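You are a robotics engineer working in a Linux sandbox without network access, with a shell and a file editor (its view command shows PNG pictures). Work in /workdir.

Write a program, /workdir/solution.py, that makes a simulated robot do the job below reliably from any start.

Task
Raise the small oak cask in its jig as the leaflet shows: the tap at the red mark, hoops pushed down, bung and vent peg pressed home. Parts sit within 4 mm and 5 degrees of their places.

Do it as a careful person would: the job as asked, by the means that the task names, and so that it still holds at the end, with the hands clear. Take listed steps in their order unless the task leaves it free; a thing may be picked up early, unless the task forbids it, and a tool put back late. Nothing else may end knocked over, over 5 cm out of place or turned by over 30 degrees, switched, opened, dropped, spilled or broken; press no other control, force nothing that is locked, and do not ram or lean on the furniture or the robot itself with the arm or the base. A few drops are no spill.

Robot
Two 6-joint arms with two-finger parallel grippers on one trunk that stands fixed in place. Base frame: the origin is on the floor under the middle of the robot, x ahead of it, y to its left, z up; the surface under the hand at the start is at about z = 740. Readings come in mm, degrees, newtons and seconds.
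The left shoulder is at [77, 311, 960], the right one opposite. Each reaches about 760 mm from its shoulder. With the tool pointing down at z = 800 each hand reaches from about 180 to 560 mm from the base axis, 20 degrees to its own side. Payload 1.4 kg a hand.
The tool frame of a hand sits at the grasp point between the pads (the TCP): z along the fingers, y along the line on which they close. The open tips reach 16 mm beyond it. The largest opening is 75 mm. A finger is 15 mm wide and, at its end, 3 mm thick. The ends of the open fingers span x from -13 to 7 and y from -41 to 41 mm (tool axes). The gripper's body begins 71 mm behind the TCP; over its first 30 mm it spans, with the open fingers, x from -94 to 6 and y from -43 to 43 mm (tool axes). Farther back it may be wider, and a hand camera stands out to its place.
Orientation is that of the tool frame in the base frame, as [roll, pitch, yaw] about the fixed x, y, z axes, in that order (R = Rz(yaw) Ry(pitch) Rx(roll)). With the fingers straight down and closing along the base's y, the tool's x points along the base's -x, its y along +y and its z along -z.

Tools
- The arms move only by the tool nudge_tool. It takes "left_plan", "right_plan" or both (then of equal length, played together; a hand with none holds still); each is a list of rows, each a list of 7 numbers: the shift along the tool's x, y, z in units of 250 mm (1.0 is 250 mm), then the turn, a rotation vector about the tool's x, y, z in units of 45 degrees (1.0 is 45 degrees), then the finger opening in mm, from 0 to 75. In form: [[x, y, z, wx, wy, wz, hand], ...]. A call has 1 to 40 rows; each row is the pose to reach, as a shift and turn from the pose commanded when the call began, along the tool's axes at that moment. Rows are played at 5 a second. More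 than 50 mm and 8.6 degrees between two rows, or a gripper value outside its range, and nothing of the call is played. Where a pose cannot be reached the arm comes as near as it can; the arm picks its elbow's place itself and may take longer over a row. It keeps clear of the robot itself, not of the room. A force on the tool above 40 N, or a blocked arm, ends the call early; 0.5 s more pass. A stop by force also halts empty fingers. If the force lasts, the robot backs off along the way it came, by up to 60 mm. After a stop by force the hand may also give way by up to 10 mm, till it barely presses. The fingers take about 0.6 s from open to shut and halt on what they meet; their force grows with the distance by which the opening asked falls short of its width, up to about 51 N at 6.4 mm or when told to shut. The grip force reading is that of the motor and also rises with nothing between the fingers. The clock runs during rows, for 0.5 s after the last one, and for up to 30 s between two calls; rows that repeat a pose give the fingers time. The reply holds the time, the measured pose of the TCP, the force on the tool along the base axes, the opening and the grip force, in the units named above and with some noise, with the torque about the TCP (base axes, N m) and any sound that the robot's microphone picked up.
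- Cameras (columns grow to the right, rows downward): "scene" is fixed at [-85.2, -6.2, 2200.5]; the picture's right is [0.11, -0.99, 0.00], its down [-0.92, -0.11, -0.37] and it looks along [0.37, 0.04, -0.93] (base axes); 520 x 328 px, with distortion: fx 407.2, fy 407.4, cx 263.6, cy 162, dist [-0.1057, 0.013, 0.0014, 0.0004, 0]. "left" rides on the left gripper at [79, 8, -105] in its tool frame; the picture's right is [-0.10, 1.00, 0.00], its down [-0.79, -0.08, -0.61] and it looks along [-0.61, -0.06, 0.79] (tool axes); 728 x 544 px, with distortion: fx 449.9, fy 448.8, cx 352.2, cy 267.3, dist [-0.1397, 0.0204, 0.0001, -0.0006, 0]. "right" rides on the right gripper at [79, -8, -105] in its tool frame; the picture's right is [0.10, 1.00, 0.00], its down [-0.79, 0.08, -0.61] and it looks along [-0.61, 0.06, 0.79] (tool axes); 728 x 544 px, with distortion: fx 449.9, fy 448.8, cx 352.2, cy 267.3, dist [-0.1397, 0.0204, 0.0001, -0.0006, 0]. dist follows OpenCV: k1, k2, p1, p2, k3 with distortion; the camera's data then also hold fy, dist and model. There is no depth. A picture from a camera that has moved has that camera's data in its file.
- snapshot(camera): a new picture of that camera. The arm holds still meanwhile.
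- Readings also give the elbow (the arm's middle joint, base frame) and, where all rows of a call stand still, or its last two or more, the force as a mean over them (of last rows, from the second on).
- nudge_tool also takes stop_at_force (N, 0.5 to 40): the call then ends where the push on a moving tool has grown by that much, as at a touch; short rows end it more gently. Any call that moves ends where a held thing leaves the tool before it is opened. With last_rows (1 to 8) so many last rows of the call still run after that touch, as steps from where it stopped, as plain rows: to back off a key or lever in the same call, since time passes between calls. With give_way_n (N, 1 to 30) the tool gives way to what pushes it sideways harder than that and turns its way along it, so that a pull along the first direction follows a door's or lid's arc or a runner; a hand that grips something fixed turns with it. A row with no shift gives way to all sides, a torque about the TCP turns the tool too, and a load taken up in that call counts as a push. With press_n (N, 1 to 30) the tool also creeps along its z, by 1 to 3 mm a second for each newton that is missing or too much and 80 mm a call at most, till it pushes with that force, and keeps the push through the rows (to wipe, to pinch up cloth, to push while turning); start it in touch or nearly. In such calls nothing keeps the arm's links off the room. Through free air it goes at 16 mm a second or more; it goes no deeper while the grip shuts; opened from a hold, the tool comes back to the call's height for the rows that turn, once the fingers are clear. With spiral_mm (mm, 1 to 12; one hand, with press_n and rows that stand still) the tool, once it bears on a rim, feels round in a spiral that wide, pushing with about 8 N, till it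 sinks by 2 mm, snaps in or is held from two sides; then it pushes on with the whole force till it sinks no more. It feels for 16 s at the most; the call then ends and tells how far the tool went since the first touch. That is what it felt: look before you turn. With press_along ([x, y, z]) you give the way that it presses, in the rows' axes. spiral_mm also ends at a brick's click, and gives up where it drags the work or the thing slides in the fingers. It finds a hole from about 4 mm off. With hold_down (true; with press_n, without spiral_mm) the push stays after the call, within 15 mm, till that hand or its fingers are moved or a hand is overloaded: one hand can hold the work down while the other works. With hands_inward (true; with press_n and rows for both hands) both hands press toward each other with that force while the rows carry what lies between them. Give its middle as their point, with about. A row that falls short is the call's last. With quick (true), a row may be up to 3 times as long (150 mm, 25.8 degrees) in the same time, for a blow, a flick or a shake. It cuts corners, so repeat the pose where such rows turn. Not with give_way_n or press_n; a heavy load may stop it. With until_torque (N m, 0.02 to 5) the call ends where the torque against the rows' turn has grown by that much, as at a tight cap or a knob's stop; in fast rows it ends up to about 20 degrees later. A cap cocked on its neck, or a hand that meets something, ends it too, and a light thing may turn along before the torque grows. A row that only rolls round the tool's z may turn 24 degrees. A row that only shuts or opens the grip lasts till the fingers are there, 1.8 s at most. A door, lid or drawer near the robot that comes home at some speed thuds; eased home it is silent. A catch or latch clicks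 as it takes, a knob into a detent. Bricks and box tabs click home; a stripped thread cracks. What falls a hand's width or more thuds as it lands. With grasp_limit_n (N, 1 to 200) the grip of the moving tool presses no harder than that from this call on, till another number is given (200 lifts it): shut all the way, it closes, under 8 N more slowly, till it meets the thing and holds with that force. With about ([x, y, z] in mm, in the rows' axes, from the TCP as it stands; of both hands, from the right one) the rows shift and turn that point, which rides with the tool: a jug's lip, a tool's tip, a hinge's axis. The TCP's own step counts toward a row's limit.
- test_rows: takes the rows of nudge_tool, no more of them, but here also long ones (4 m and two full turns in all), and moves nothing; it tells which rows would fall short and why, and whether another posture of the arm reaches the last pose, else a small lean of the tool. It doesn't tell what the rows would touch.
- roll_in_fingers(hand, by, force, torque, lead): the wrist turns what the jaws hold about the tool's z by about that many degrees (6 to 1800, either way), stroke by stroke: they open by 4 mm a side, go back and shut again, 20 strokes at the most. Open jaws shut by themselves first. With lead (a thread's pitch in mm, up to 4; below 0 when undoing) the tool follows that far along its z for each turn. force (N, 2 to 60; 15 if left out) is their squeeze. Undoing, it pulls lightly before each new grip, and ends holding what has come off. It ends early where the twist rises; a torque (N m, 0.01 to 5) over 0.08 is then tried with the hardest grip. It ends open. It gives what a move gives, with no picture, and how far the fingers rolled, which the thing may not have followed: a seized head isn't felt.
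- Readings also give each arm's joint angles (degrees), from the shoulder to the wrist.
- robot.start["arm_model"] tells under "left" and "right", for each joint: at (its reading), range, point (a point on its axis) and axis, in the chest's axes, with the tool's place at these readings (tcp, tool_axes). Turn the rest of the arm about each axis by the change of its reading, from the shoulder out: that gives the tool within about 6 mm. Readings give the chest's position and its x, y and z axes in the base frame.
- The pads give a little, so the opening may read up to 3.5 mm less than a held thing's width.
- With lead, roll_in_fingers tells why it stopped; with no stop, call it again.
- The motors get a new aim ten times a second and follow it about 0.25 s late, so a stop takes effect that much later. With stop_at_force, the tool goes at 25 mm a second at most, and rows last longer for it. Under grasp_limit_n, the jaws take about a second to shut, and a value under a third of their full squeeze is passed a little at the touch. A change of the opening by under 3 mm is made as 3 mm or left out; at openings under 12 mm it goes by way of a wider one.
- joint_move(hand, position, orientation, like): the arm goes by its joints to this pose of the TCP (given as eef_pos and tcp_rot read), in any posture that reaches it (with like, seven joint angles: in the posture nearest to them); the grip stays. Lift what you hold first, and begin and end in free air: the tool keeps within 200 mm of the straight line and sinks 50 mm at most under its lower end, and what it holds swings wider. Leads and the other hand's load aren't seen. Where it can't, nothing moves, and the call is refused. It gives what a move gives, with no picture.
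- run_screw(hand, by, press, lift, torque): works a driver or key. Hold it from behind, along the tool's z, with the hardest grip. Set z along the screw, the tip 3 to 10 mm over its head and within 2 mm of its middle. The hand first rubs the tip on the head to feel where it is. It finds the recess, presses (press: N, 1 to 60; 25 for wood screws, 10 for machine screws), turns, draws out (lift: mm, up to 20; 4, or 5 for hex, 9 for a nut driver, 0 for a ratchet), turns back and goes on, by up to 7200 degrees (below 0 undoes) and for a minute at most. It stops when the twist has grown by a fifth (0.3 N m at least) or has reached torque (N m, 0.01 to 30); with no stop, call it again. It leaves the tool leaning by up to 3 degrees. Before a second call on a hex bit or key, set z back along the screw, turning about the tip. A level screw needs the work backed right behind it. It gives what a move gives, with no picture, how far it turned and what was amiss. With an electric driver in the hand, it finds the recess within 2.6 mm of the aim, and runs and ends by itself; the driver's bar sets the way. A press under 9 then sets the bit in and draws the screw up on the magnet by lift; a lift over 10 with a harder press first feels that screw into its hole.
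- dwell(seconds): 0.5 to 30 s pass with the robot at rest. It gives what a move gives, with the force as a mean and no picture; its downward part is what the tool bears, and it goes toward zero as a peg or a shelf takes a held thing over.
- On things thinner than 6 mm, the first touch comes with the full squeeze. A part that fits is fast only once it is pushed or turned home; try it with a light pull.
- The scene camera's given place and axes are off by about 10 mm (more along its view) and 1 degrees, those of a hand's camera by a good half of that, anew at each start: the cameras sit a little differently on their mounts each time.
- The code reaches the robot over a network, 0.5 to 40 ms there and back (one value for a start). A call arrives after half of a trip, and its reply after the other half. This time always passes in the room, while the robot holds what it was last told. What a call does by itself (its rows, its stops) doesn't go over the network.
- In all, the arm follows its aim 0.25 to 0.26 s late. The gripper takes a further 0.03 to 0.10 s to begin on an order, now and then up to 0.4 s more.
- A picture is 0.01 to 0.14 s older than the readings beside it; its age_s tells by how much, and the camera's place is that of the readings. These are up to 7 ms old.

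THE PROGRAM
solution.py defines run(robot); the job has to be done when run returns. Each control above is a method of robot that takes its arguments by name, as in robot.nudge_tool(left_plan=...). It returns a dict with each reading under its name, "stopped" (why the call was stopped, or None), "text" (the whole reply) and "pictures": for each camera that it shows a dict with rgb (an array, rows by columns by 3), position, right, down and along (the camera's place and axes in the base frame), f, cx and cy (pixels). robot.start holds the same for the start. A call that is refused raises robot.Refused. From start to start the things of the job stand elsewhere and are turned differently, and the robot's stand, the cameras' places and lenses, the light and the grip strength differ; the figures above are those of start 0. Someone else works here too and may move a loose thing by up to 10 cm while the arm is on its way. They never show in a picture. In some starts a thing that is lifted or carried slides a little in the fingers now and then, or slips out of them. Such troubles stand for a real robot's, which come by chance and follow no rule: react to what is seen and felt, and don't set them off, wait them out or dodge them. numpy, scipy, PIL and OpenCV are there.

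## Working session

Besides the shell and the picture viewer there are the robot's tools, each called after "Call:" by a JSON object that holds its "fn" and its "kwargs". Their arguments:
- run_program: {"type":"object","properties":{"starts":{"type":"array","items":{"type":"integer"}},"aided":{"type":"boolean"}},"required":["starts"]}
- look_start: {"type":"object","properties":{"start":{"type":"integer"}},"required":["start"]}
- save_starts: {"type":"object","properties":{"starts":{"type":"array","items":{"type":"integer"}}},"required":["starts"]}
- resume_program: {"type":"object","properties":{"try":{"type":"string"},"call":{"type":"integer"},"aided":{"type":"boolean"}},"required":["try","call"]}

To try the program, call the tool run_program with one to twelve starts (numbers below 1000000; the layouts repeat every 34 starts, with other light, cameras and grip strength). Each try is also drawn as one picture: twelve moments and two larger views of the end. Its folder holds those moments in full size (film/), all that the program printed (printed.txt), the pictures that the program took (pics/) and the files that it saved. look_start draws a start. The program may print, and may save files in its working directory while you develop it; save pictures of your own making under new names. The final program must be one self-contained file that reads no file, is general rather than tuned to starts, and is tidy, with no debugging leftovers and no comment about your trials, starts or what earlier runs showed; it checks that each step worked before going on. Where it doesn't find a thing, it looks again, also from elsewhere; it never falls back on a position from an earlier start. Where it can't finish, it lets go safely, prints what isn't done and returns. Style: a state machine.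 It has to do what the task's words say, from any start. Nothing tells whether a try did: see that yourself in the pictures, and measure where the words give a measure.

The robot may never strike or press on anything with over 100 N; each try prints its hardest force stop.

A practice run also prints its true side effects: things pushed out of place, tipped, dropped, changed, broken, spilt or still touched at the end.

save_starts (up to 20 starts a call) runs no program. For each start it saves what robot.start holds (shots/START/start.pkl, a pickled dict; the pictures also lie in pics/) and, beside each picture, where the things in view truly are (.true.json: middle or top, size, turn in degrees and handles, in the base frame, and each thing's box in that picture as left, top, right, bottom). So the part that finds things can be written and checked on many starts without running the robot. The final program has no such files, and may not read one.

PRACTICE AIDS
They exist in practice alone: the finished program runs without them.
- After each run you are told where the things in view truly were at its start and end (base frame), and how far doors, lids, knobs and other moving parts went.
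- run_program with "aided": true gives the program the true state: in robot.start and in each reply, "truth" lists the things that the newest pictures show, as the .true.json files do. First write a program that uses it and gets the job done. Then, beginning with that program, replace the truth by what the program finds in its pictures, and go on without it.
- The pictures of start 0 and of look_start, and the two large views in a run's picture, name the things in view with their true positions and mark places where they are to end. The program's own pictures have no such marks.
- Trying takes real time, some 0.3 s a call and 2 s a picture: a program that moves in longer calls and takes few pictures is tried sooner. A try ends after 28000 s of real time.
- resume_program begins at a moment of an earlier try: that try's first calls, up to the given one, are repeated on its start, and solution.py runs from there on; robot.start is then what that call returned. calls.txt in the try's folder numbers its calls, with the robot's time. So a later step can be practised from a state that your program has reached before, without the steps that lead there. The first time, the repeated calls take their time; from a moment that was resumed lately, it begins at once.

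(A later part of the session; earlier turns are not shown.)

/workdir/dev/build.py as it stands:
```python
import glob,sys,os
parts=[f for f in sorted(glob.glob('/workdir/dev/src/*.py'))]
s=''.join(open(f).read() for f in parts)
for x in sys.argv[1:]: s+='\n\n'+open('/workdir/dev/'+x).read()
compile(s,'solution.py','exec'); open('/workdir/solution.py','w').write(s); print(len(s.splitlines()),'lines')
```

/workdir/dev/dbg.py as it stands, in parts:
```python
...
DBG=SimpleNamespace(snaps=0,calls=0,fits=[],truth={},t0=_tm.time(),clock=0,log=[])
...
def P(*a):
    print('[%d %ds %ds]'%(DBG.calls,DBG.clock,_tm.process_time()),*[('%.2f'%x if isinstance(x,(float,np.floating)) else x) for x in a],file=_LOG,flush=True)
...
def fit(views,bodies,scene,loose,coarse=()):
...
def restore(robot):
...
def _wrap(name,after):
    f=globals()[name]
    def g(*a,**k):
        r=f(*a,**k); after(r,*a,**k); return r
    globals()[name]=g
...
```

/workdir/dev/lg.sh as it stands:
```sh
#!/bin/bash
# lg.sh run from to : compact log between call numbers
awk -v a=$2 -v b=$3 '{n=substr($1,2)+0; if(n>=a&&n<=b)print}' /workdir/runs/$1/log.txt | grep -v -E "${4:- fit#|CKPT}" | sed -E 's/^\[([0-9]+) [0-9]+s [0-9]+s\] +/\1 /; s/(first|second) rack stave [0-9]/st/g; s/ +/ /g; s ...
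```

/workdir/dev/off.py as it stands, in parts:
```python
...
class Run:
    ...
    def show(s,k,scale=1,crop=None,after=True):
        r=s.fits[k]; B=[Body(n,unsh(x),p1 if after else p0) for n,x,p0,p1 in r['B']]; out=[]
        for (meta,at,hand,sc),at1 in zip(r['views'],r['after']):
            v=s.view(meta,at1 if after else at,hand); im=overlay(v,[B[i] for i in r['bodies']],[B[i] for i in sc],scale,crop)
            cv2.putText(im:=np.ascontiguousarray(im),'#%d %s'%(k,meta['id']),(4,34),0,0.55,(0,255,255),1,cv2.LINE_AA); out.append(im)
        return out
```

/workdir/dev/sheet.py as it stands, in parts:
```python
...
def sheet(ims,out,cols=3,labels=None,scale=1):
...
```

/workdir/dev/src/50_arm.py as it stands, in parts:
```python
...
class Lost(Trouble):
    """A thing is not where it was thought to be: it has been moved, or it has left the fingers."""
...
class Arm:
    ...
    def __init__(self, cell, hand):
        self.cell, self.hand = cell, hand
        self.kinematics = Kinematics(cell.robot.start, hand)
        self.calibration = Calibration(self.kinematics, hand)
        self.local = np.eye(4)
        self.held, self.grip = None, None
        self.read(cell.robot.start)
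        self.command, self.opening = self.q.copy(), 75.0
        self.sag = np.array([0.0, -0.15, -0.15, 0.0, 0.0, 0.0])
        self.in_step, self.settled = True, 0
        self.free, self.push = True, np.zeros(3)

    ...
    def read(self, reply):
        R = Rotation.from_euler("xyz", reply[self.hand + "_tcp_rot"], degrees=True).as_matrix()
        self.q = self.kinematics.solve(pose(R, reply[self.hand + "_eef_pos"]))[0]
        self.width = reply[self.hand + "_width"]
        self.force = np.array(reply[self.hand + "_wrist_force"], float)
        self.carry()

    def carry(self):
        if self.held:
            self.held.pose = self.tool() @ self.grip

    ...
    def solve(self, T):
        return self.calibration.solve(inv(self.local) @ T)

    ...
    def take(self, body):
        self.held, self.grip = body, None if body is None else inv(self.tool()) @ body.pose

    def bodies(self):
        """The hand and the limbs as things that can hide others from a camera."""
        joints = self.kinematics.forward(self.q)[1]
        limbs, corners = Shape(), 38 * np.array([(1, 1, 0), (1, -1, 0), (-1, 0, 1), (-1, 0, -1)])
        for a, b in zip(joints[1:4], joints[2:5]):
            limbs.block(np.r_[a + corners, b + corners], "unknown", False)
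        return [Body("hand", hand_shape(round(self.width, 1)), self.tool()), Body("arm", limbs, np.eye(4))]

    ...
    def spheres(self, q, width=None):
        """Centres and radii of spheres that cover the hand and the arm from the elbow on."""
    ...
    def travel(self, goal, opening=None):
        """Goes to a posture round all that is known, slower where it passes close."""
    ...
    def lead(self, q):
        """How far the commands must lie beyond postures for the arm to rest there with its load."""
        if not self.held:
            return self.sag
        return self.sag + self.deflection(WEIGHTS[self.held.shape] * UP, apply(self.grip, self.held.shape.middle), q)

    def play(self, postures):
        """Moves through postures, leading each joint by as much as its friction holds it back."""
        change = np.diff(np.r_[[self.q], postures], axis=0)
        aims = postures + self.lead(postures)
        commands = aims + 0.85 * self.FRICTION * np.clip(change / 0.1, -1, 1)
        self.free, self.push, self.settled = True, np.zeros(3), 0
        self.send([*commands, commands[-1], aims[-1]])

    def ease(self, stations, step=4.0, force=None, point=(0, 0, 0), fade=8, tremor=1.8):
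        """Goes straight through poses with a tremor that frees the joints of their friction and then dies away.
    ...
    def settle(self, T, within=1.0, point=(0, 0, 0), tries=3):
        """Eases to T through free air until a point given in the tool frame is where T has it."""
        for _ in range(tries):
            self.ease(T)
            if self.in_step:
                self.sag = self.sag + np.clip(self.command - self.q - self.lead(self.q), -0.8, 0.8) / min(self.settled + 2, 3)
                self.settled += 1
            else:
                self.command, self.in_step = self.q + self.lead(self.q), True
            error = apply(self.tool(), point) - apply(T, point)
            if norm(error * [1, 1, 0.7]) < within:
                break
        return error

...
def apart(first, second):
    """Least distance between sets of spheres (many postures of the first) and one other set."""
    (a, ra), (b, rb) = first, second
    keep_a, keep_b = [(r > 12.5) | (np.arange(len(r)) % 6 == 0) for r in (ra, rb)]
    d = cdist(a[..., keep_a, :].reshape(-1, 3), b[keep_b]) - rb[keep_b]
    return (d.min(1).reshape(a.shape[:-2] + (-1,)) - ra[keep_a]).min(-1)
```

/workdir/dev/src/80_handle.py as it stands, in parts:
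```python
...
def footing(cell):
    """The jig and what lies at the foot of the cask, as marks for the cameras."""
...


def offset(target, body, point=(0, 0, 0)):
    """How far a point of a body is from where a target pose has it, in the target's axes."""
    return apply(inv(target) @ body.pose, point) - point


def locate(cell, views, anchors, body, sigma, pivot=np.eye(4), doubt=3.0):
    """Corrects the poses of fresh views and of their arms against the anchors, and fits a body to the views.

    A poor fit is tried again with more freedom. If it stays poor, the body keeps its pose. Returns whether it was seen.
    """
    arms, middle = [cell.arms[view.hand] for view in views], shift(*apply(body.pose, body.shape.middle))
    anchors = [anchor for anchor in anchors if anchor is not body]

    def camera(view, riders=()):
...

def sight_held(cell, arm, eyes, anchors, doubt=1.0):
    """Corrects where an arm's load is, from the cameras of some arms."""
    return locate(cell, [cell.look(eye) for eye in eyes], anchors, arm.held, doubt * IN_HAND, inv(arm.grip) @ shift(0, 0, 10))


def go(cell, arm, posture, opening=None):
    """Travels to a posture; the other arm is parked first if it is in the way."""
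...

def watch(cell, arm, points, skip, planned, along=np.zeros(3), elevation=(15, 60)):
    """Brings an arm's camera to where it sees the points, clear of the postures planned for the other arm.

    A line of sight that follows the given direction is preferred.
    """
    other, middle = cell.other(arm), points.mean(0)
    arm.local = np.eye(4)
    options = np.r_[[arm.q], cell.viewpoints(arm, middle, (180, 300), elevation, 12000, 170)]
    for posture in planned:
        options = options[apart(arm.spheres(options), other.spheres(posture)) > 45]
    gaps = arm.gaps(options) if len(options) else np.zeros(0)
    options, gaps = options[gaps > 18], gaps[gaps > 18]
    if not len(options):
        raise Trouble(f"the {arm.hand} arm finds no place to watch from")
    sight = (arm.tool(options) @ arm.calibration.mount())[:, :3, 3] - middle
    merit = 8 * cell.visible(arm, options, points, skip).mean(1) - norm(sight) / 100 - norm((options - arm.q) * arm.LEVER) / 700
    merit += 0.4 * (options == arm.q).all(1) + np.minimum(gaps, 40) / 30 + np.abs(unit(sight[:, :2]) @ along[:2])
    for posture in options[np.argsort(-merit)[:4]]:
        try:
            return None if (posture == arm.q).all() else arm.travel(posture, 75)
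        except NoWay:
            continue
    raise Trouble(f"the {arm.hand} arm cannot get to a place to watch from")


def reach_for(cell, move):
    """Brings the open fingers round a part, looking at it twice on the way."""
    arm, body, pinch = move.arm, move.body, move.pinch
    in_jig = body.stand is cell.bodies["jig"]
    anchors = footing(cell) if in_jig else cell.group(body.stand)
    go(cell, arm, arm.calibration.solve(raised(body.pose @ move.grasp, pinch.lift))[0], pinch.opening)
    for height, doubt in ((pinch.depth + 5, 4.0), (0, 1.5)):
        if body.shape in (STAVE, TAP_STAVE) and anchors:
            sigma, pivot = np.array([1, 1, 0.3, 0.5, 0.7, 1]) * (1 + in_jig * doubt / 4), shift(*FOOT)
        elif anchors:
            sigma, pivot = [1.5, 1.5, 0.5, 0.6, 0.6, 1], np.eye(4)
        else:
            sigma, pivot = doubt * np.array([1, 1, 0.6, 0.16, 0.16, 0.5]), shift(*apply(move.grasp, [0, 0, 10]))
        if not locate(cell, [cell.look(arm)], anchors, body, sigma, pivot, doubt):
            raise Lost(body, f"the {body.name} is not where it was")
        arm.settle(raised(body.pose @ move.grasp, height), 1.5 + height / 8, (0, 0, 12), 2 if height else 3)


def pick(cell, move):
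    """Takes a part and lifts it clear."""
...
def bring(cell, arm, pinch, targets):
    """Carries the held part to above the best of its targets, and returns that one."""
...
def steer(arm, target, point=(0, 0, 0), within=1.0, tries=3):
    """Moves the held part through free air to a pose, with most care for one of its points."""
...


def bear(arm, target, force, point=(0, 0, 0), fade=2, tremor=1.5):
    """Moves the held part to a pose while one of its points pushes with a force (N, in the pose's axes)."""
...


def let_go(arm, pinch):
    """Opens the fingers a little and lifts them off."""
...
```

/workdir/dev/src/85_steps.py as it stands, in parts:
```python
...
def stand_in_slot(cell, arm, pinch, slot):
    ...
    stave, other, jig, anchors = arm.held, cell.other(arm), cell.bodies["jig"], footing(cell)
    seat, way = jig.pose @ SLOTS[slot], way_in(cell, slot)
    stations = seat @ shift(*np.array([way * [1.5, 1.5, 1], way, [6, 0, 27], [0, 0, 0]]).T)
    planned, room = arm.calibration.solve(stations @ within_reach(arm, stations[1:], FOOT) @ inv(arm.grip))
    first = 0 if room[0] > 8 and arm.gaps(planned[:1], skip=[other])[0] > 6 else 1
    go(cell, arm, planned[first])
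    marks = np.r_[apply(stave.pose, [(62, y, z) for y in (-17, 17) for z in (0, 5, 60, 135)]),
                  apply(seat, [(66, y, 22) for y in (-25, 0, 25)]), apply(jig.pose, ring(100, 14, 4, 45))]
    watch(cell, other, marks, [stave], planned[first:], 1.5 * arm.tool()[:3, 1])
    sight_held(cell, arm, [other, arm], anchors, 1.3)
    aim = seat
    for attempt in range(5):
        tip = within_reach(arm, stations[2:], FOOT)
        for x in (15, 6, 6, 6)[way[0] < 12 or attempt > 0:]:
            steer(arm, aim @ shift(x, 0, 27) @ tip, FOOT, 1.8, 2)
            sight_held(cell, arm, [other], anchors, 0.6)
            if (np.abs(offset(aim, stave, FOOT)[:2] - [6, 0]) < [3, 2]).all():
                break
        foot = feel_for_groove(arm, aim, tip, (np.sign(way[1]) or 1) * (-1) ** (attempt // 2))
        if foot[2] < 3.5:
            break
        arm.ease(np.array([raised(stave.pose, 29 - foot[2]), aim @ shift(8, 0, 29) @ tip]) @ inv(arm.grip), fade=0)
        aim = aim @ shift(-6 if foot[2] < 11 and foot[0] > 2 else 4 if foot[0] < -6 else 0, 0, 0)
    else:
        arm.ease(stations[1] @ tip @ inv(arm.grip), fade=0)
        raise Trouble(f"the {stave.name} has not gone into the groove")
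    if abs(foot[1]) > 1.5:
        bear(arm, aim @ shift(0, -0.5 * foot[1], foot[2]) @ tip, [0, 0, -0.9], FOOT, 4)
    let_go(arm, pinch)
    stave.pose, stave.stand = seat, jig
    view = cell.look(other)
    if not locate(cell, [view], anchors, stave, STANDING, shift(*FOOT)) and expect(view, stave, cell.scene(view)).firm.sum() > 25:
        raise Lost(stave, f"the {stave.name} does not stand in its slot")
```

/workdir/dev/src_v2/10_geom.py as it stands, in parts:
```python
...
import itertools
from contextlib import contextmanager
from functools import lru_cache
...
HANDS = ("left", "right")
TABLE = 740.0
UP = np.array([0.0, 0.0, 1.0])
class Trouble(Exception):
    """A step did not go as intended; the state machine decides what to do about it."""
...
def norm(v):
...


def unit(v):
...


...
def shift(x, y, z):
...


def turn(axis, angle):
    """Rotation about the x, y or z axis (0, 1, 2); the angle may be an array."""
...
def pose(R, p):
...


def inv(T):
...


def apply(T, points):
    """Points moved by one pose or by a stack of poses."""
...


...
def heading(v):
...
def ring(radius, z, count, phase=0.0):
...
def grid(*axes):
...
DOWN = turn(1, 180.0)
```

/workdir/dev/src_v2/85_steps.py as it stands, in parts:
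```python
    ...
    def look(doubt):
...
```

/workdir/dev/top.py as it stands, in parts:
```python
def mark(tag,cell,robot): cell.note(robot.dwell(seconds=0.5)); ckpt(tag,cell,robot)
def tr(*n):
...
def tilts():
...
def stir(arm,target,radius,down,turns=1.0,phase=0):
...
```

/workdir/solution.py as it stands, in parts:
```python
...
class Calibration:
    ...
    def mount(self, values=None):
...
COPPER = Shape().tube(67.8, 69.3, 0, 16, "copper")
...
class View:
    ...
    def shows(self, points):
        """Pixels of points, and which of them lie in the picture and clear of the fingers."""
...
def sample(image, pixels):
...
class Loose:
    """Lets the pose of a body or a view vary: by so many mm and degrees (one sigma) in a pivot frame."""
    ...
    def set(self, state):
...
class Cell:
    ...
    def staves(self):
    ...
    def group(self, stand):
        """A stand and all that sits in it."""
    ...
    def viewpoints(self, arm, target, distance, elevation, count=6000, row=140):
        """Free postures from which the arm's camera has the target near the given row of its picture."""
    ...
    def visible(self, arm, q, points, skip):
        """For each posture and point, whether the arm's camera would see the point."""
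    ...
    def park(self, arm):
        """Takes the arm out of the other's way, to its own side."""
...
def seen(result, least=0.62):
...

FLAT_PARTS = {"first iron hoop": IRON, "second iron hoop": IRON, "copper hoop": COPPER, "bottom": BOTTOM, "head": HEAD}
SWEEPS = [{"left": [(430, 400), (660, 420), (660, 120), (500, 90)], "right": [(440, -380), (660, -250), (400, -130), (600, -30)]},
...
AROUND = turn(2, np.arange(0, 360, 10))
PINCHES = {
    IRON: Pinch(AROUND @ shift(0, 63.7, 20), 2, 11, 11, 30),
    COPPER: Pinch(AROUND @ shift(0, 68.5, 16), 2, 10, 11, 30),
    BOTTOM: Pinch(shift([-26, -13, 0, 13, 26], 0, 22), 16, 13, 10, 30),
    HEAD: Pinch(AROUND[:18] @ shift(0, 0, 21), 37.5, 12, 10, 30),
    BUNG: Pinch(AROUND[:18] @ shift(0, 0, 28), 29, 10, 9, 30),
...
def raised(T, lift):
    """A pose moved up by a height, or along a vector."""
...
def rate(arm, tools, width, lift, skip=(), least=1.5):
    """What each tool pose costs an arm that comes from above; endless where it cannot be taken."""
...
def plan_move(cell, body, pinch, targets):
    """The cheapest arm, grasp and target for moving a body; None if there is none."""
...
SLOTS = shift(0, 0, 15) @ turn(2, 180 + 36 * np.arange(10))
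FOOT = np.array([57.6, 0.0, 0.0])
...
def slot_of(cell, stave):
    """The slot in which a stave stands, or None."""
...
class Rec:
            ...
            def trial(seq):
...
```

View /workdir/pics/a.png

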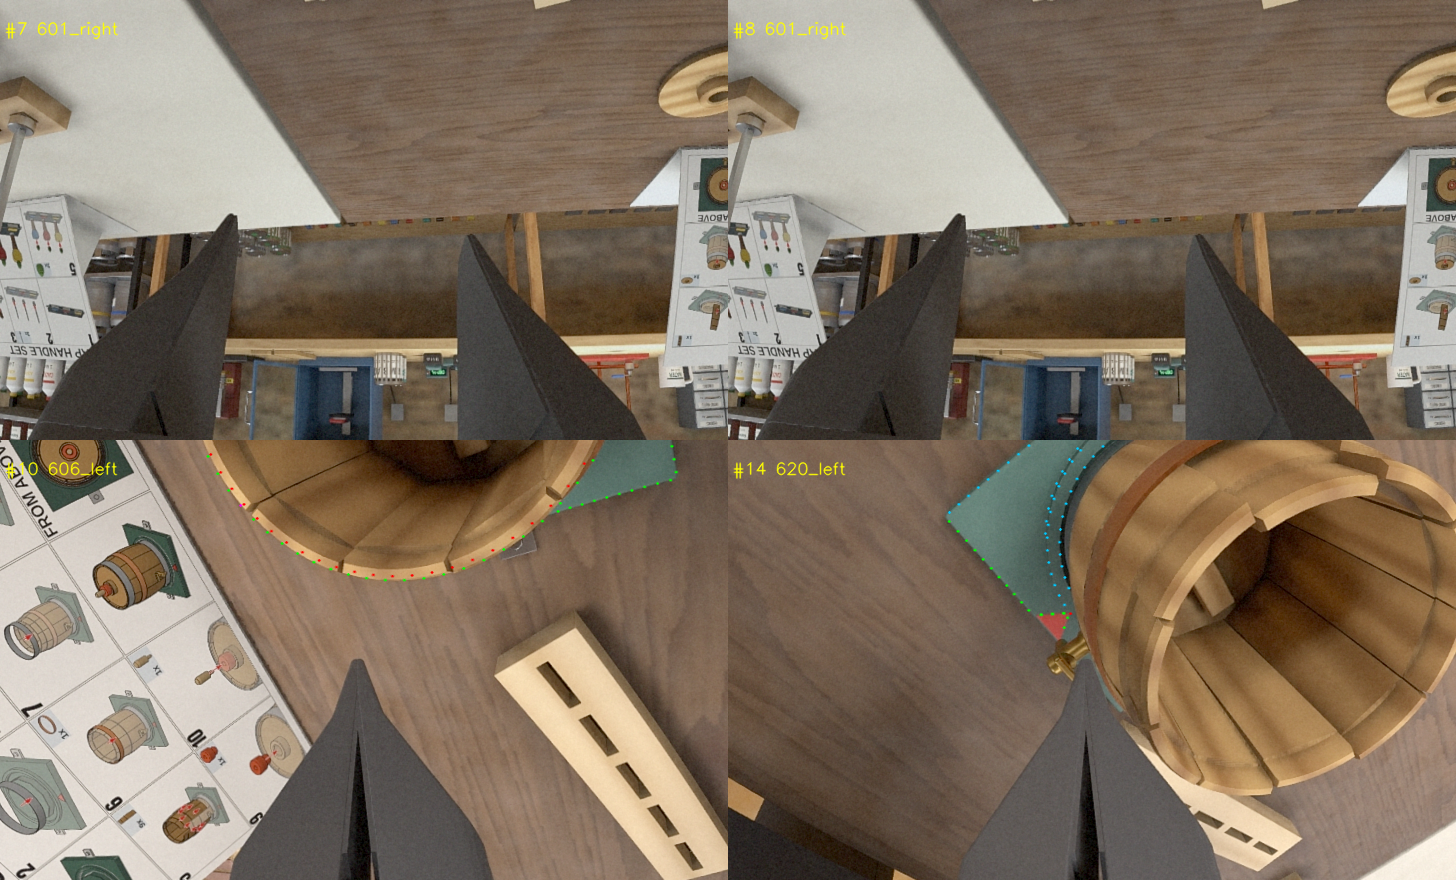

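```bash
cd /workdir/dev; python - <<'EOF'
import re
p='src/80_handle.py'; s=open(p).read()
old=s[s.index('def locate('):s.index('def sight_held(')]
new='''def loose_camera(view, middle, doubt, riders=()):
    return Loose(view, doubt * np.array([1, 1, 0.6, 0.16, 0.16, 0.16]), inv(view.pose) @ shift(*middle), riders)


def align(cell, view, anchors, middle, doubt=3.0):
    """Corrects the pose of a fresh view, and of its arm near a point, against things whose places are known."""
    arm = cell.arms[view.hand]
    if anchors:
        loose = loose_camera(view, middle, doubt, [arm.held] if arm.held else [])
        if not any(seen(result, 0.55) for result in fit([view], anchors, cell.scene, [loose], [loose]).values()):
            loose.set(np.zeros(6))
    arm.local = view.pose @ inv(arm.calibration.tool(view.q) @ arm.calibration.mount())
    return view


def locate(cell, views, anchors, body, sigma, pivot=np.eye(4), doubt=3.0):
    """Fits a body to fresh views, which are aligned with the anchors. Returns whether it was seen.

    A poor fit is tried again with more freedom. If it stays poor, the body keeps its pose.
    """
    middle, anchors = apply(body.pose, body.shape.middle), [anchor for anchor in anchors if anchor is not body]
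    for view in views:
        align(cell, view, anchors, middle, doubt)
    trials = [(0.45, {thing: thing.pose for thing in (body, *views)})]
    for freedom in (1, 3):
        loose = Loose(body, freedom * np.asarray(sigma), pivot)
        cameras = [loose_camera(view, middle, doubt) for view in views if anchors]
        quality = fit(views, [*anchors, body], cell.scene, [loose, *cameras], [loose])[body].overall
        trials.append((quality - 0.03 * (freedom - 1), {thing: thing.pose for thing in (body, *views)}))
        for thing, at in trials[0][1].items():
            thing.pose = at
        if quality > 0.64:
            break
    best = max(trials, key=lambda trial: trial[0])
    for thing, at in best[1].items():
        thing.pose = at
    for view in views:
        align(cell, view, [], middle)
    for arm in cell.arms.values():
        if arm.held is body:
            arm.take(body)
        arm.carry()
    return best is not trials[0]


'''
s=s.replace(old,new)
old=s[s.index('def watch('):s.index('def reach_for(')]
new='''def watch(cell, arm, points, skip=(), planned=(), along=np.zeros(3), elevation=(15, 60)):
    """Brings an arm's camera to where it sees the points, clear of the postures planned for the other arm.

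    A line of sight that follows the given direction is preferred. If there is no such place, the arm is parked.
    Returns whether it watches.
    """
    other, middle = cell.other(arm), points.mean(0)
    arm.local = np.eye(4)
    for distance in ((180, 300), (280, 430)):
        options = np.r_[[arm.q], cell.viewpoints(arm, middle, distance, elevation, 12000, 170)]
        for posture in planned:
            options = options[apart(arm.spheres(options), other.spheres(posture)) > 45] if len(options) else options
        if not len(options):
            continue
        gaps, shown = arm.gaps(options), cell.visible(arm, options, points, skip).mean(1)
        sight = (arm.tool(options) @ arm.calibration.mount())[:, :3, 3] - middle
        merit = 8 * shown - norm(sight) / 100 - norm((options - arm.q) * arm.LEVER) / 700
        merit += 0.4 * (options == arm.q).all(1) + np.minimum(gaps, 40) / 30 + np.abs(unit(sight[:, :2]) @ along[:2])
        rise = np.degrees(np.arcsin(unit(sight)[:, 2]))
        able = (gaps > 18) & (shown > 0.2) & (rise > elevation[0] - 5) & (rise < elevation[1] + 5)
        for posture in options[able][np.argsort(-merit[able])[:3]]:
            with suppress(NoWay):
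                if (posture != arm.q).any():
                    arm.travel(posture, 75)
                return True
    cell.park(arm)
    return False


'''
s=s.replace(old,new)
open(p,'w').write(s)
p='src/10_geom.py'; s=open(p).read(); s=s.replace('import contextmanager','import contextmanager, suppress'); open(p,'w').write(s)
p='src/50_arm.py'; s=open(p).read()
s=s.replace('''        for _ in range(tries):
            self.ease(T)
            if self.in_step:
                self.sag = self.sag + np.clip(self.command - self.q - self.lead(self.q), -0.8, 0.8) / min(self.settled + 2, 3)
                self.settled += 1
''','''        for attempt in range(tries):
            self.ease(T, tremor=2.4 if attempt else 2.0)
            if self.in_step:
                self.sag = self.sag + np.clip(self.command - self.q - self.lead(self.q), -0.6, 0.6) / 3
''').replace("self.in_step, self.settled = True, 0\n        self.free, self.push = True, np.zeros(3)","self.in_step, self.free, self.push = True, True, np.zeros(3)").replace("self.free, self.push, self.settled = True, np.zeros(3), 0","self.free, self.push = True, np.zeros(3)")
open(p,'w').write(s)
p='src/85_steps.py'; s=open(p).read()
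s=s.replace('''    watch(cell, other, marks, [stave], planned[first:], 1.5 * arm.tool()[:3, 1])
    sight_held(cell, arm, [other, arm], anchors, 1.3)''','''    eyes = [other] * watch(cell, other, marks, [stave], planned[first:], 1.5 * arm.tool()[:3, 1]) + [arm]
    sight_held(cell, arm, eyes, anchors, 1.3)''').replace("sight_held(cell, arm, [other], anchors, 0.6)","sight_held(cell, arm, eyes[:1], anchors, 0.6)").replace("view = cell.look(other)\n    if not locate(cell, [view], anchors, stave","view = cell.look(eyes[0])\n    if not locate(cell, [view], anchors, stave")
open(p,'w').write(s)
EOF
cat > src/87_top.py <<'EOF'


# ---------------------------------------------------------------- the top of the cask

RIM = 165.0
SEATS = {"copper hoop": 106.8, "second iron hoop": 145.0, "head": 157.0, "bung": 165.0, "peg": 180.0}
FINGERTIP = np.array([(x, y, 15.8) for x in (-3.9, 6.3) for y in (-1.6, 1.6)])


def leans(cell, view):
    """By how many degrees each stave leans outward, judged by the bright line of its rim; 0 where that does not show."""
    angles = np.arange(-2, 8, 0.2)
    a, r = grid(np.radians(np.linspace(-13, 13, 7)), [58.8, 54.3, 63.8])
    poses = cell.bodies["jig"].pose @ SLOTS[:, None] @ shift(*FOOT) @ turn(1, angles) @ shift(*-FOOT)
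    pixels, shown = view.shows(apply(poses, np.c_[r * np.cos(a), r * np.sin(a), 150 + 0 * r]).reshape(-1, len(r), 3))
    light = sample(view.light()[1], pixels).mean(-1).reshape(10, len(angles), 7, 3)
    ridge = np.median(light[..., 0] - light[..., 1:].max(-1), -1) * shown.all(1).reshape(10, -1)
    return angles[ridge.argmax(1)] * (ridge.max(1) > 0.2)


def view_cask(cell, height, elevation):
    """A picture of the cask round some height above the jig, by the arm that can take it; aligned with the jig."""
    jig = cell.bodies["jig"]
    marks = apply(jig.pose, np.r_[ring(75, height, 12), ring(110, 14, 4, 45)])
    for arm in sorted(cell.arms.values(), key=lambda arm: norm(arm.tool()[:2, 3] - jig.pose[:2, 3])):
        if not arm.held and watch(cell, arm, marks, elevation=elevation):
            return align(cell, cell.look(arm), footing(cell), marks[:12].mean(0))
    raise Trouble("no camera can get a view of the cask")


def prod(cell, azimuth, height, start, end):
    """Pushes toward the cask's axis with the closed fingertips, from one radius to another."""
    spot = cell.bodies["jig"].pose @ turn(2, azimuth) @ shift(start + 8, 0, height)
    out, side, roll = grid(np.arange(-10, 61, 10), np.arange(-60, 61, 10), np.arange(0, 360, 30))
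    turns = turn(1, out) @ turn(0, side) @ DOWN @ turn(2, roll)
    tips = FINGERTIP[apply(turns, FINGERTIP)[..., 0].argmin(1)]
    tools, inward = spot @ turns @ shift(*-tips.T), -spot[:3, 0]
    costs = np.array([rate(arm, raised(tools, 5 * inward), 0, 30 * UP - 8 * inward, least=0.3) for arm in cell.arms.values()])
    costs += ((out - 20) / 20) ** 2 + (side / 40) ** 2
    if np.isinf(costs).all():
        return False
    which, best = np.unravel_index(costs.argmin(), costs.shape)
    arm, tool = cell.arms[HANDS[which]], tools[best]
    go(cell, arm, arm.calibration.solve(raised(tool, 30))[0], 0)
    align(cell, cell.look(arm), footing(cell), spot[:3, 3], 2.0)
    arm.settle(tool, 2.0, tips[best], 2)
    arm.ease(raised(tool, (start + 8 - end) * inward), 3.0, fade=3, tremor=1.6)
    arm.ease(np.array([tool, raised(tool, 30)]), 6.0, fade=0)
    return True


def gather_staves(cell):
    """Stands up the staves that lean far out. The tap stave never stays upright by itself. Returns how they lean."""
    prodded = np.zeros(10)
    while True:
        lean = leans(cell, view_cask(cell, RIM, (45, 85)))
        for stave in cell.staves():
            slot = slot_of(cell, stave)
            stave.pose = cell.bodies["jig"].pose @ SLOTS[slot] @ shift(*FOOT) @ turn(1, max(lean[slot], 0)) @ shift(*-FOOT)
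        worst = 1 + (lean * (prodded < 2))[1:].argmax()
        if lean[worst] * (prodded[worst] < 2) < 2.4 or prodded.sum() > 6:
            return lean
        prod(cell, 180 + 36 * worst, RIM - 8, 62.3 + 2.5 * lean[worst], 63 - 2.5 * prodded[worst])
        prodded[worst] += 1


def hover(cell, arm, pinch, targets, anchors):
    """Lines the held part up just above the best of its targets. Returns that target, and the arms that watch."""
    body, other = arm.held, cell.other(arm)
    target = bring(cell, arm, pinch, targets)
    marks = apply(target, np.r_[ring(body.shape.half[0] + 2, 1, 8), ring(body.shape.half[0] + 2, 12, 8)])
    planned = [arm.q, arm.calibration.solve(raised(target, -10) @ inv(arm.grip))[0]]
    eyes = [other] * watch(cell, other, marks, [body], planned, arm.tool()[:3, 1], (25, 65)) + [arm]
    sight_held(cell, arm, eyes, anchors, 2.0)
    steer(arm, raised(target, 13), within=2.0, tries=2)
    if not sight_held(cell, arm, eyes, anchors, 0.8):
        raise Lost(body, f"the {body.name} is not seen in the fingers")
    return target, eyes


def hook(arm, target, azimuth, tip, start, pull, depth):
    """Dips one side of the held part past the rim, draws it against the staves there, and levels it.

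    The part starts so far out toward that side, or in if that is below zero. Returns whether it has gone down.
    """
    side = azimuth - heading(target[:, 0])
    inward = -np.sign(start) * turn(2, side)[:3, 0]

    def at(out, z, share):
        return target @ turn(2, side) @ shift(out, 0, z) @ turn(1, share * tip) @ turn(2, -side)

    dip = 0.8 * np.sign(start) + 0.5
    arm.ease(at(start, 13, 1) @ inv(arm.grip), fade=0)
    steer(arm, at(start, dip, 1), within=2.5, tries=2)
    bear(arm, at(0, dip - 2, 1), pull * inward)
    bear(arm, at(0, -0.5 * depth, 0.3), 0.8 * pull * inward - 0.8 * UP)
    bear(arm, at(-1.5 * (pull == 0), -depth, 0), -0.5 * UP, fade=4)
    return offset(target, arm.held)[2] < -0.6 * depth
EOF
cat > exp14.py <<'EOF'
def snap(cell,arm,*n):
    cell.robot.snapshot(camera=arm.hand); P('   TRUE',tr(*n),tilts())
_wrap('hook',lambda r,*a:P('  hook',r))
_wrap('leans',lambda r,*a:P('  leans',r,tilts()))
_wrap('prod',lambda r,cell,*a:P('  prod',r,a))
@guarded
def run(robot):
    cell=DBG.cell=restore(robot); jig=cell.bodies['jig']; B=cell.bodies
    b=cell.bodies['copper hoop']
    if b.stand is not jig:
        lean=gather_staves(cell); mark('gathered',cell,robot)
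        TG=jig.pose@shift(0,0,RIM)@AROUND
        m=plan_move(cell,b,PINCHES[COPPER],TG); pick(cell,m); arm=m.arm
        T,eyes=hover(cell,arm,m.pinch,TG,footing(cell)); snap(cell,eyes[0],'copper'); mark('hover',cell,robot)
        ok=hook(arm,T,heading(jig.pose[:,0])+180,8,max(2.55*lean[0],6)-1,0,11); snap(cell,eyes[0],'copper')
        if not ok: return
        let_go(arm,m.pinch); snap(cell,eyes[0],'copper')
        for s in cell.staves(): s.pose=jig.pose@SLOTS[slot_of(cell,s)]
        b.stand=jig
        for az in (180,60,-60,120,-120,20):
            b.pose=jig.pose@shift(0,0,SEATS[b.name])
            v=view_cask(cell,115,(15,40)); ok=locate(cell,[v],footing(cell),b,[1,1,1,.7,.7,.01]); P('DOWN?',ok,tr('copper'),tilts())
            if ok and b.pose[2,3]<TABLE+111: break
            b.pose=jig.pose@shift(0,0,145); prod(cell,az,153,73,64)
        else: return
        b.pose=jig.pose@shift(0,0,SEATS[b.name]); mark('copper',cell,robot)
    for name,z0,args,force in (('second iron hoop',165,(5,5,0.7,9),2),('head',165,(5,-5,0.7,8),3),('bung',178,None,25),('peg',193,None,25)):
        b=B[name]; anchors=[x for x in cell.group(jig) if x.pose[2,3]>TABLE+100]+cell.staves()*(name in ('second iron hoop','head'))
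        if b.stand is jig: continue
        TG=jig.pose@shift(0,0,z0)@AROUND; n=name.split()[-1].replace('hoop','iron')
        m=plan_move(cell,b,PINCHES[b.shape],TG); pick(cell,m); arm=m.arm; other=cell.other(arm)
        T,eyes=hover(cell,arm,m.pinch,TG,anchors); snap(cell,other,n); mark('hover '+name,cell,robot)
        if args:
            for az in (0,40,-40):
                ok=hook(arm,T,heading(arm.kinematics.base-T[:3,3])+az,*args); snap(cell,other,n)
                if ok: break
                arm.ease(raised(arm.tool(),10),fade=0)
        else:
            steer(arm,raised(T,4)); sight_held(cell,arm,eyes,anchors,0.5); snap(cell,other,n)
            bear(arm,raised(T,-2),[0,0,-1.0]); snap(cell,other,n)
            for r in (3,6,9):
                if offset(T,b)[2]<-4: break
                stir(arm,raised(T,-2),r,1.0); P('stir',offset(T,b)); snap(cell,other,n)
        if offset(T,b)[2]>-4: P('NOT IN'); return
        for f in (2,5,10,15,20,25):
            if f<=force: bear(arm,raised(T,-8),[0,0,-f]); P(arm.force); snap(cell,other,n)
        bear(arm,raised(T,-8),[0,0,0])
        let_go(arm,m.pinch); v=cell.look(other); P(tr(n),tilts())
        b.pose=raised(T,SEATS[name]-z0); b.stand=jig
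        P(locate(cell,[v,cell.look(arm)],anchors,b,[1,1,2,1,1,0.01])); b.pose=raised(T,SEATS[name]-z0); mark(name,cell,robot)
EOF
python build.py dbg.py top.py exp14.py; python -c "import ast;ast.parse(open('/workdir/solution.py').read())"; grep -n "watch" dbg.py
```

```text
2206 lines
92:_wrap('watch',lambda r,cell,arm,points,*a,**k: P('  watch from',(arm.tool()@arm.calibration.mount())[:3,3]-points.mean(0)))
```

Call:
{"fn": "resume_program", "kwargs": {"try": "024_start14", "call": 534, "aided": true}}

```text
start 14: the program ran to its end; ended at 1231 s after 55 calls; force stops 0; side effects: belly hoop is still touched; picture: runs/030_start14/film.png
truly, at the start (base frame, mm): tap stave middle [350.0, -60.0, 821.0], turned -76.0 degrees; oak stave middle [376.0, -107.0, 821.0], turned -76.0 degrees; oak stave middle [389.0, -157.0, 821.0], turned -76.0 degrees; oak stave middle [402.0, -208.0, 821.0], turned -76.0 degrees; oak stave middle [415.0, -258.0, 821.0], turned -76.0 degrees; oak stave middle [399.0, 483.0, 821.0], turned -67.0 degrees; oak stave middle [419.0, 435.0, 821.0], turned -67.0 degrees; oak stave middle [441.0, 387.0, 821.0], turned -67.0 degrees; oak stave middle [460.0, 339.0, 821.0], turned -67.0 degrees; oak stave middle [480.0, 291.0, 821.0], turned -67.0 degrees; iron hoop middle [635.0, 286.0, 750.0], turned -78.0 degrees; iron hoop middle [690.0, 451.0, 750.0], turned -89.0 degrees; copper hoop middle [575.0, -271.0, 748.0], turned -80.0 degrees; cask bottom middle [646.0, 72.0, 751.0], turned -91.0 degrees; cask head middle [592.0, -75.0, 750.0], turned -64.0 degrees; rubber bung middle [355.0, -424.0, 761.0], turned -90.0 degrees
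truly, at the end (base frame, mm): tap stave middle [415.0, 91.0, 830.0], turned -90.0 degrees; oak stave middle [469.0, 32.0, 830.0], turned -19.0 degrees; oak stave middle [440.0, 126.0, 830.0], turned -126.0 degrees; oak stave middle [507.0, 31.0, 830.0], turned 17.0 degrees; oak stave middle [545.0, 51.0, 830.0], turned 54.0 degrees; oak stave middle [556.0, 92.0, 830.0], turned 92.0 degrees; oak stave middle [539.0, 128.0, 830.0], turned 127.0 degrees; oak stave middle [508.0, 149.0, 830.0], turned 163.0 degrees; oak stave middle [471.0, 149.0, 830.0], turned -161.0 degrees; oak stave middle [439.0, 55.0, 830.0], turned -55.0 degrees; iron hoop middle [491.0, 90.0, 765.0], turned -123.0 degrees; iron hoop middle [690.0, 451.0, 750.0], turned -89.0 degrees; copper hoop middle [491.0, 91.0, 910.0], turned -26.0 degrees; cask bottom middle [490.0, 90.0, 780.0], turned -90.0 degrees; cask head middle [592.0, -75.0, 750.0], turned -64.0 degrees; rubber bung middle [355.0, -424.0, 761.0], turned -90.0 degrees
```

```bash
cd /workdir; dev/lg.sh 030_start14 0 9999 " fit#" 200
```

```text
534 RESUME /workdir/runs/024_start14/ckpt_0534.pkl 0.42
535 watch from [-102.7 140.1 198.3]
537 leans [1.2 0.2 0.6 1.8 4.4 0. 0.4 0.2 0.2 -0.2] 2001330000
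543 prod True (np.int64(324), 157.0, np.float64(73.3), np.float64(63.0))
544 watch from [-81.5 -176.8 221.8]
546 leans [1.4 -0.2 -0.4 1.4 3.2 0. 1.2 1.4 1. 0.] 2001330000
552 prod True (np.int64(324), 157.0, np.float64(70.3), np.float64(60.5))
553 watch from [-82. -177.4 223.4]
555 leans [1.6 -0.2 -0.2 -0. 3.2 0. 1.4 1.4 1. 0.] 2000330000
556 CKPT gathered
559 locate copper hoop True
563 locate copper hoop True
564 reached copper hoop right lean 20 skew 0 err [-0.7 -0.6 -0.1]
567 picked copper hoop right w 2.80 q [14.2 45.8 77.4 52.7 20.7 -97.]
570 watch from [-40.4 136.8 213.3]
574 locate copper hoop True [-6. 1.3 192.8] [-0.2 0.8] 51.10
576 steer [-1.7 0.7 -2.9]
580 locate copper hoop True [-2.1 0.2 174.5] [0. 0.4] 50.10
581 TRUE copper(486, 91, 921)/1 2000330000
582 CKPT hover
585 steer [-1.7 0.7 -3.8]
586 bear [0. -0. -0.] -> [-0.2 0.4 167.8] [-8.3 -0.2] 50.30 w 2.80
587 bear [0. -0. -0.8] -> [-0.9 -2.1 163.6] [-2.6 0.1] 50.10 w 2.80
588 bear [-0. -0. -0.5] -> [3.3 -0.3 161.1] [-1.1 -0.1] 50.10 w 2.80
588 hook False
589 TRUE copper(491, 91, 910)/3 1000640000
```

```bash
cd /workdir/dev; grep "fit#" ../runs/030_start14/log.txt | head -8 | cut -c1-200; python - <<'EOF'
from off import *
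r=Run('030_start14'); ims=[cv2.imread(f)[:440,:,::-1].copy() for f in r.files[:6]]
sheet(ims,'/workdir/pics/a.png',2,None,1.0)
EOF
```

```text
[537 1112s 1s]  fit#0 align ['537_left'] jig 0.93/0.88/44 first iron hoop 0.66/0.00/17 bottom 0.59/0.49/14 [ 1.1  1.1  0.5 -0.1  0.3  0.1]
[540 1122s 1s]  fit#1 align ['540_right'] jig 0.93/0.68/32 bottom 0.64/0.83/27 [ 0.9  0.4 -1.5  0.1 -0.  -0.2]
[546 1137s 2s]  fit#2 align ['546_right'] jig 0.96/0.81/60 first iron hoop 0.66/0.00/13 bottom 0.34/0.57/8 [-0.9  1.4 -1.  -0.1  0.4  0.2]
[549 1143s 2s]  fit#3 align ['549_right'] jig 0.93/0.64/33 bottom 0.61/0.84/30 [ 0.9 -0.3 -1.5  0.2 -0.  -0.2]
[555 1157s 2s]  fit#4 align ['555_right'] jig 0.96/0.77/60 first iron hoop 0.68/0.00/13 bottom 0.27/0.53/8 [-1.3  1.5 -0.9 -0.   0.4  0.3]
[559 1168s 3s]  fit#5 locate ['559_right'] copper hoop 0.98/0.89/96 [-1.   1.5  3.   0.4 -0.   0.6]
[563 1175s 3s]  fit#6 locate ['563_right'] copper hoop 0.96/0.74/88 [-0.1 -1.   0.3 -0.1  0.  -0.3]
[574 1204s 4s]  fit#7 align ['572_left'] jig 0.94/0.78/33 first iron hoop 0.51/0.00/11 bottom 0.60/0.76/19 [ 1.   1.8 -0.4 -0.3  0.3  0.1]
```

View /workdir/pics/a.png

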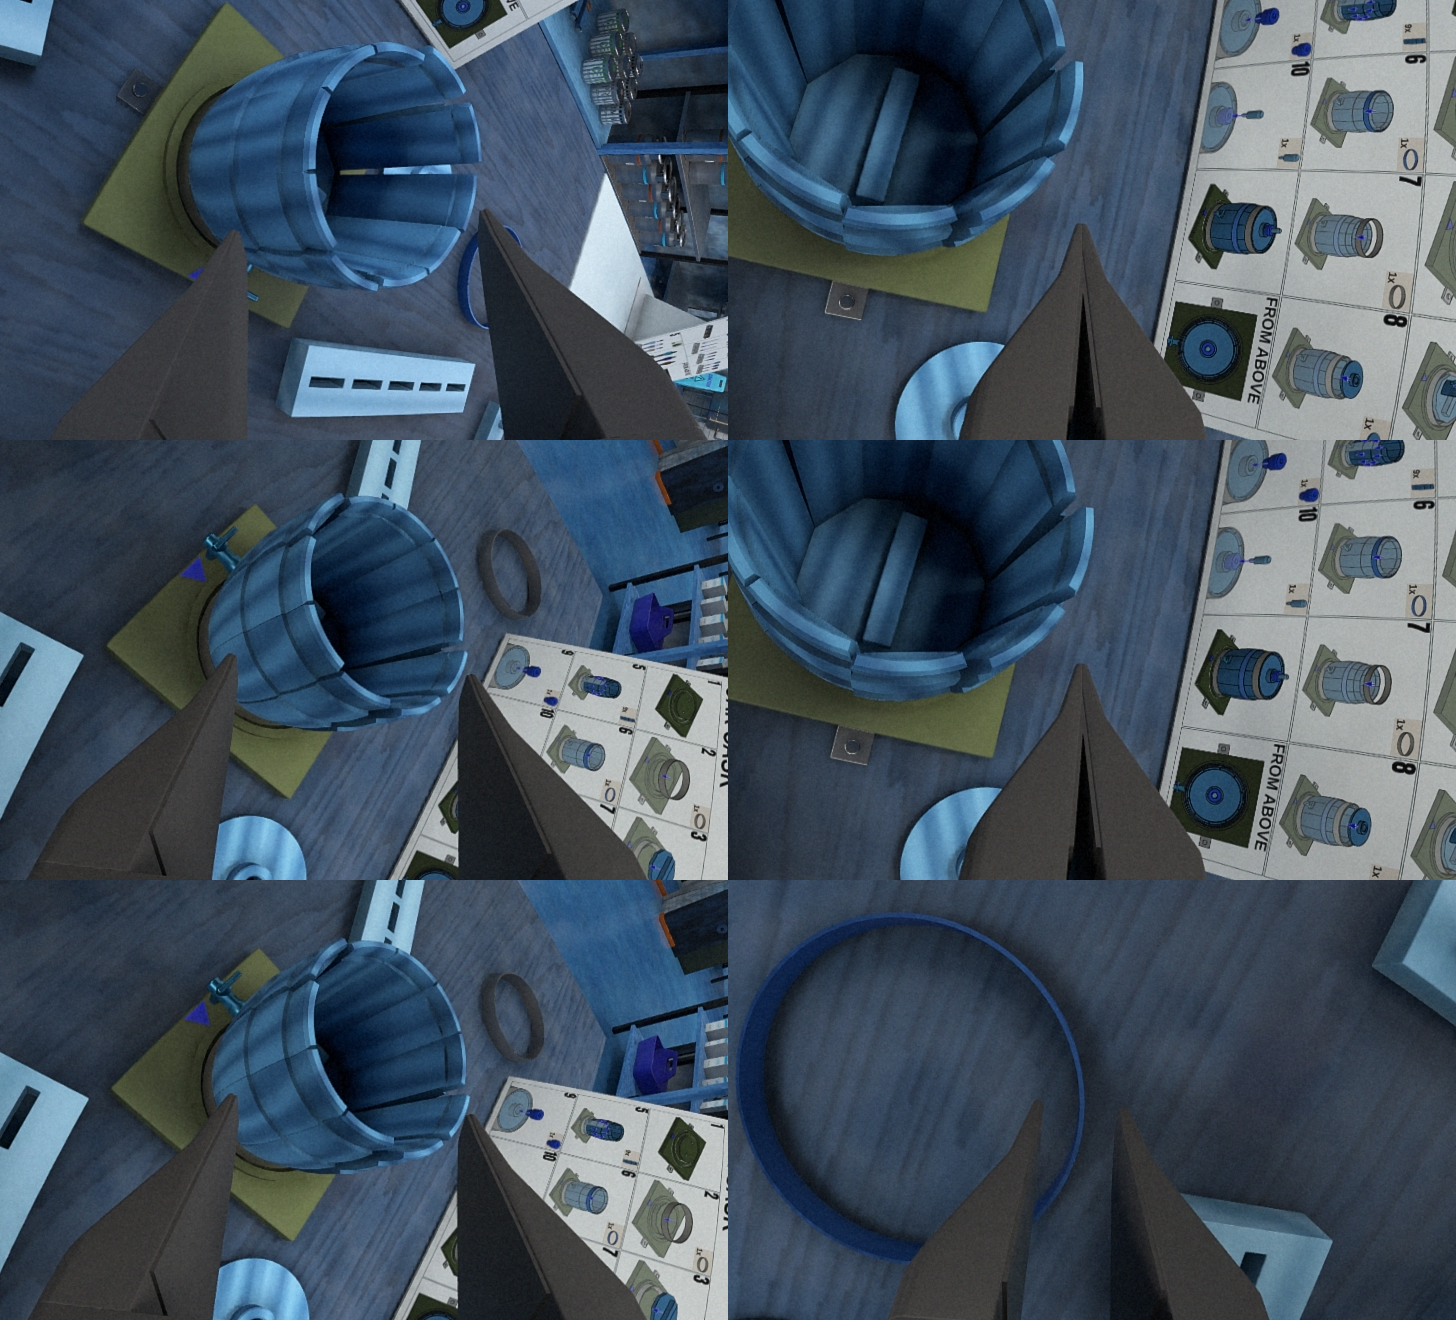

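```bash
cd /workdir/dev; python - <<'EOF'
p='src/87_top.py'; s=open(p).read()
s=s.replace('''    light = sample(view.light()[1], pixels).mean(-1).reshape(10, len(angles), 7, 3)
    ridge = np.median(light[..., 0] - light[..., 1:].max(-1), -1) * shown.all(1).reshape(10, -1)
''','''    light, shown = [each.reshape(10, len(angles), 7, 3) for each in (sample(view.light()[1], pixels).mean(-1), shown)]
    ridge = np.sort((light[..., 0] - light[..., 1:].max(-1)) * shown.all(-1), -1)[..., -4]
''')
open(p,'w').write(s)
s=open('exp14.py').read()
s=s.replace("    if b.stand is not jig:\n        lean","    if 0:\n        lean").replace("        let_go(arm,m.pinch); snap(cell,eyes[0],'copper')\n","        let_go(arm,m.pinch); snap(cell,eyes[0],'copper')\n    if 1:\n").replace("(180,60,-60,120,-120,20)","(-18,100,-130,20,180,-70)")
open('exp15.py','w').write(s)
EOF
python build.py dbg.py top.py exp15.py
```

```text
2207 lines
```

Call:
{"fn": "resume_program", "kwargs": {"try": "027_start14", "call": 600, "aided": true}}

```text
start 14: the program ran to its end; ended at 1377 s after 64 calls; force stops 0; side effects: top hoop is still touched; picture: runs/031_start14/film.png
truly, at the start (base frame, mm): tap stave middle [350.0, -60.0, 821.0], turned -76.0 degrees; oak stave middle [376.0, -107.0, 821.0], turned -76.0 degrees; oak stave middle [389.0, -157.0, 821.0], turned -76.0 degrees; oak stave middle [402.0, -208.0, 821.0], turned -76.0 degrees; oak stave middle [415.0, -258.0, 821.0], turned -76.0 degrees; oak stave middle [399.0, 483.0, 821.0], turned -67.0 degrees; oak stave middle [419.0, 435.0, 821.0], turned -67.0 degrees; oak stave middle [441.0, 387.0, 821.0], turned -67.0 degrees; oak stave middle [460.0, 339.0, 821.0], turned -67.0 degrees; oak stave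 middle [480.0, 291.0, 821.0], turned -67.0 degrees; iron hoop middle [635.0, 286.0, 750.0], turned -78.0 degrees; iron hoop middle [690.0, 451.0, 750.0], turned -89.0 degrees; copper hoop middle [575.0, -271.0, 748.0], turned -80.0 degrees; cask bottom middle [646.0, 72.0, 751.0], turned -91.0 degrees; cask head middle [592.0, -75.0, 750.0], turned -64.0 degrees; rubber bung middle [355.0, -424.0, 761.0], turned -90.0 degrees
truly, at the end (base frame, mm): tap stave middle [411.0, 92.0, 829.0], turned -91.0 degrees; oak stave middle [469.0, 32.0, 830.0], turned -19.0 degrees; oak stave middle [441.0, 127.0, 830.0], turned -126.0 degrees; oak stave middle [507.0, 31.0, 830.0], turned 17.0 degrees; oak stave middle [540.0, 55.0, 830.0], turned 54.0 degrees; oak stave middle [550.0, 91.0, 830.0], turned 90.0 degrees; oak stave middle [539.0, 127.0, 830.0], turned 126.0 degrees; oak stave middle [508.0, 149.0, 830.0], turned 162.0 degrees; oak stave middle [471.0, 149.0, 830.0], turned -161.0 degrees; oak stave middle [439.0, 55.0, 830.0], turned -55.0 degrees; iron hoop middle [489.0, 90.0, 765.0], turned -123.0 degrees; iron hoop middle [492.0, 90.0, 915.0], turned -120.0 degrees; copper hoop middle [486.0, 92.0, 893.0], turned -55.0 degrees; cask bottom middle [490.0, 90.0, 780.0], turned -90.0 degrees; cask head middle [592.0, -75.0, 750.0], turned -64.0 degrees; rubber bung middle [355.0, -424.0, 761.0], turned -90.0 degrees
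```

```bash
cd /workdir; dev/lg.sh 031_start14 0 9999 " fit#" 200
```

```text
600 RESUME /workdir/runs/027_start14/ckpt_0600.pkl 0.22
601 watch from [-176.5 -147.1 169.2]
603 locate copper hoop False [0. 0. 106.8] [0. 0.] 0.00
603 DOWN? False copper(494, 89, 893)/0 1001420000
610 prod True (-18, 153, 73, 64)
611 watch from [41.2 -267.3 86.8]
613 locate copper hoop True [-0. 0.4 107.3] [-0.9 0.4] 0.00
613 DOWN? True copper(488, 94, 892)/12 3000000002
614 CKPT copper
617 locate second iron hoop True
621 locate second iron hoop True
624 reached second iron hoop left lean 40 skew 0 err [1.6 -0. -0.4]
627 picked second iron hoop left w 2.20 q [11.7 63.9 42.9 36.6 18.2 28.4]
630 watch from [3.9 -188.8 175.6]
634 locate second iron hoop True [0.8 -0.1 193.5] [0.5 0.1] -29.50
636 steer [2.2 -1.8 4.6]
640 locate second iron hoop True [1.5 -3. 182.5] [-0.3 -0.3] -30.50
641 TRUE iron(490, 90, 765)/0 iron(490, 88, 933)/0 3000000002
642 CKPT hover second iron hoop
645 steer [3.7 0.1 3.]
646 bear [0.7 0. -0.] -> [4.1 -2.1 169.6] [-5.4 2.6] -30.00 w 2.20
647 bear [0.6 0. -0.8] -> [1.6 -0.3 160.] [-1.4 0.6] -29.70 w 2.20
648 bear [-0. -0. -0.5] -> [2.4 -2.2 160.] [-0.6 0.5] -30.00 w 2.20
648 hook False
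649 TRUE iron(490, 90, 765)/0 iron(491, 89, 911)/0 4000000004
652 steer [1.7 0.1 2.5]
653 bear [0.5 0.5 -0.] -> [4.1 0.2 166.9] [-5.5 -1.2] -29.90 w 2.20
654 bear [0.4 0.4 -0.8] -> [1.1 1.3 160.5] [-1.7 -0.4] -29.70 w 2.20
655 bear [-0. -0. -0.5] -> [2.7 -1.7 160.2] [-0.7 0.2] -30.00 w 2.20
655 hook False
656 TRUE iron(489, 90, 765)/0 iron(491, 90, 912)/1 3000100003
659 steer [-0.2 -1. 0.3]
660 bear [0.6 -0.4 -0.] -> [1.5 -1.9 168.3] [-2.7 5.] -30.00 w 2.20
661 bear [0.5 -0.3 -0.8] -> [1. -1.2 159.7] [-0.5 1.8] -30.00 w 2.20
662 bear [-0. -0. -0.5] -> [3. -2.4 159.8] [-0.6 0.7] -30.20 w 2.20
662 hook False
663 TRUE iron(489, 90, 765)/0 iron(491, 89, 912)/1 3000100010
664 NOT IN
```

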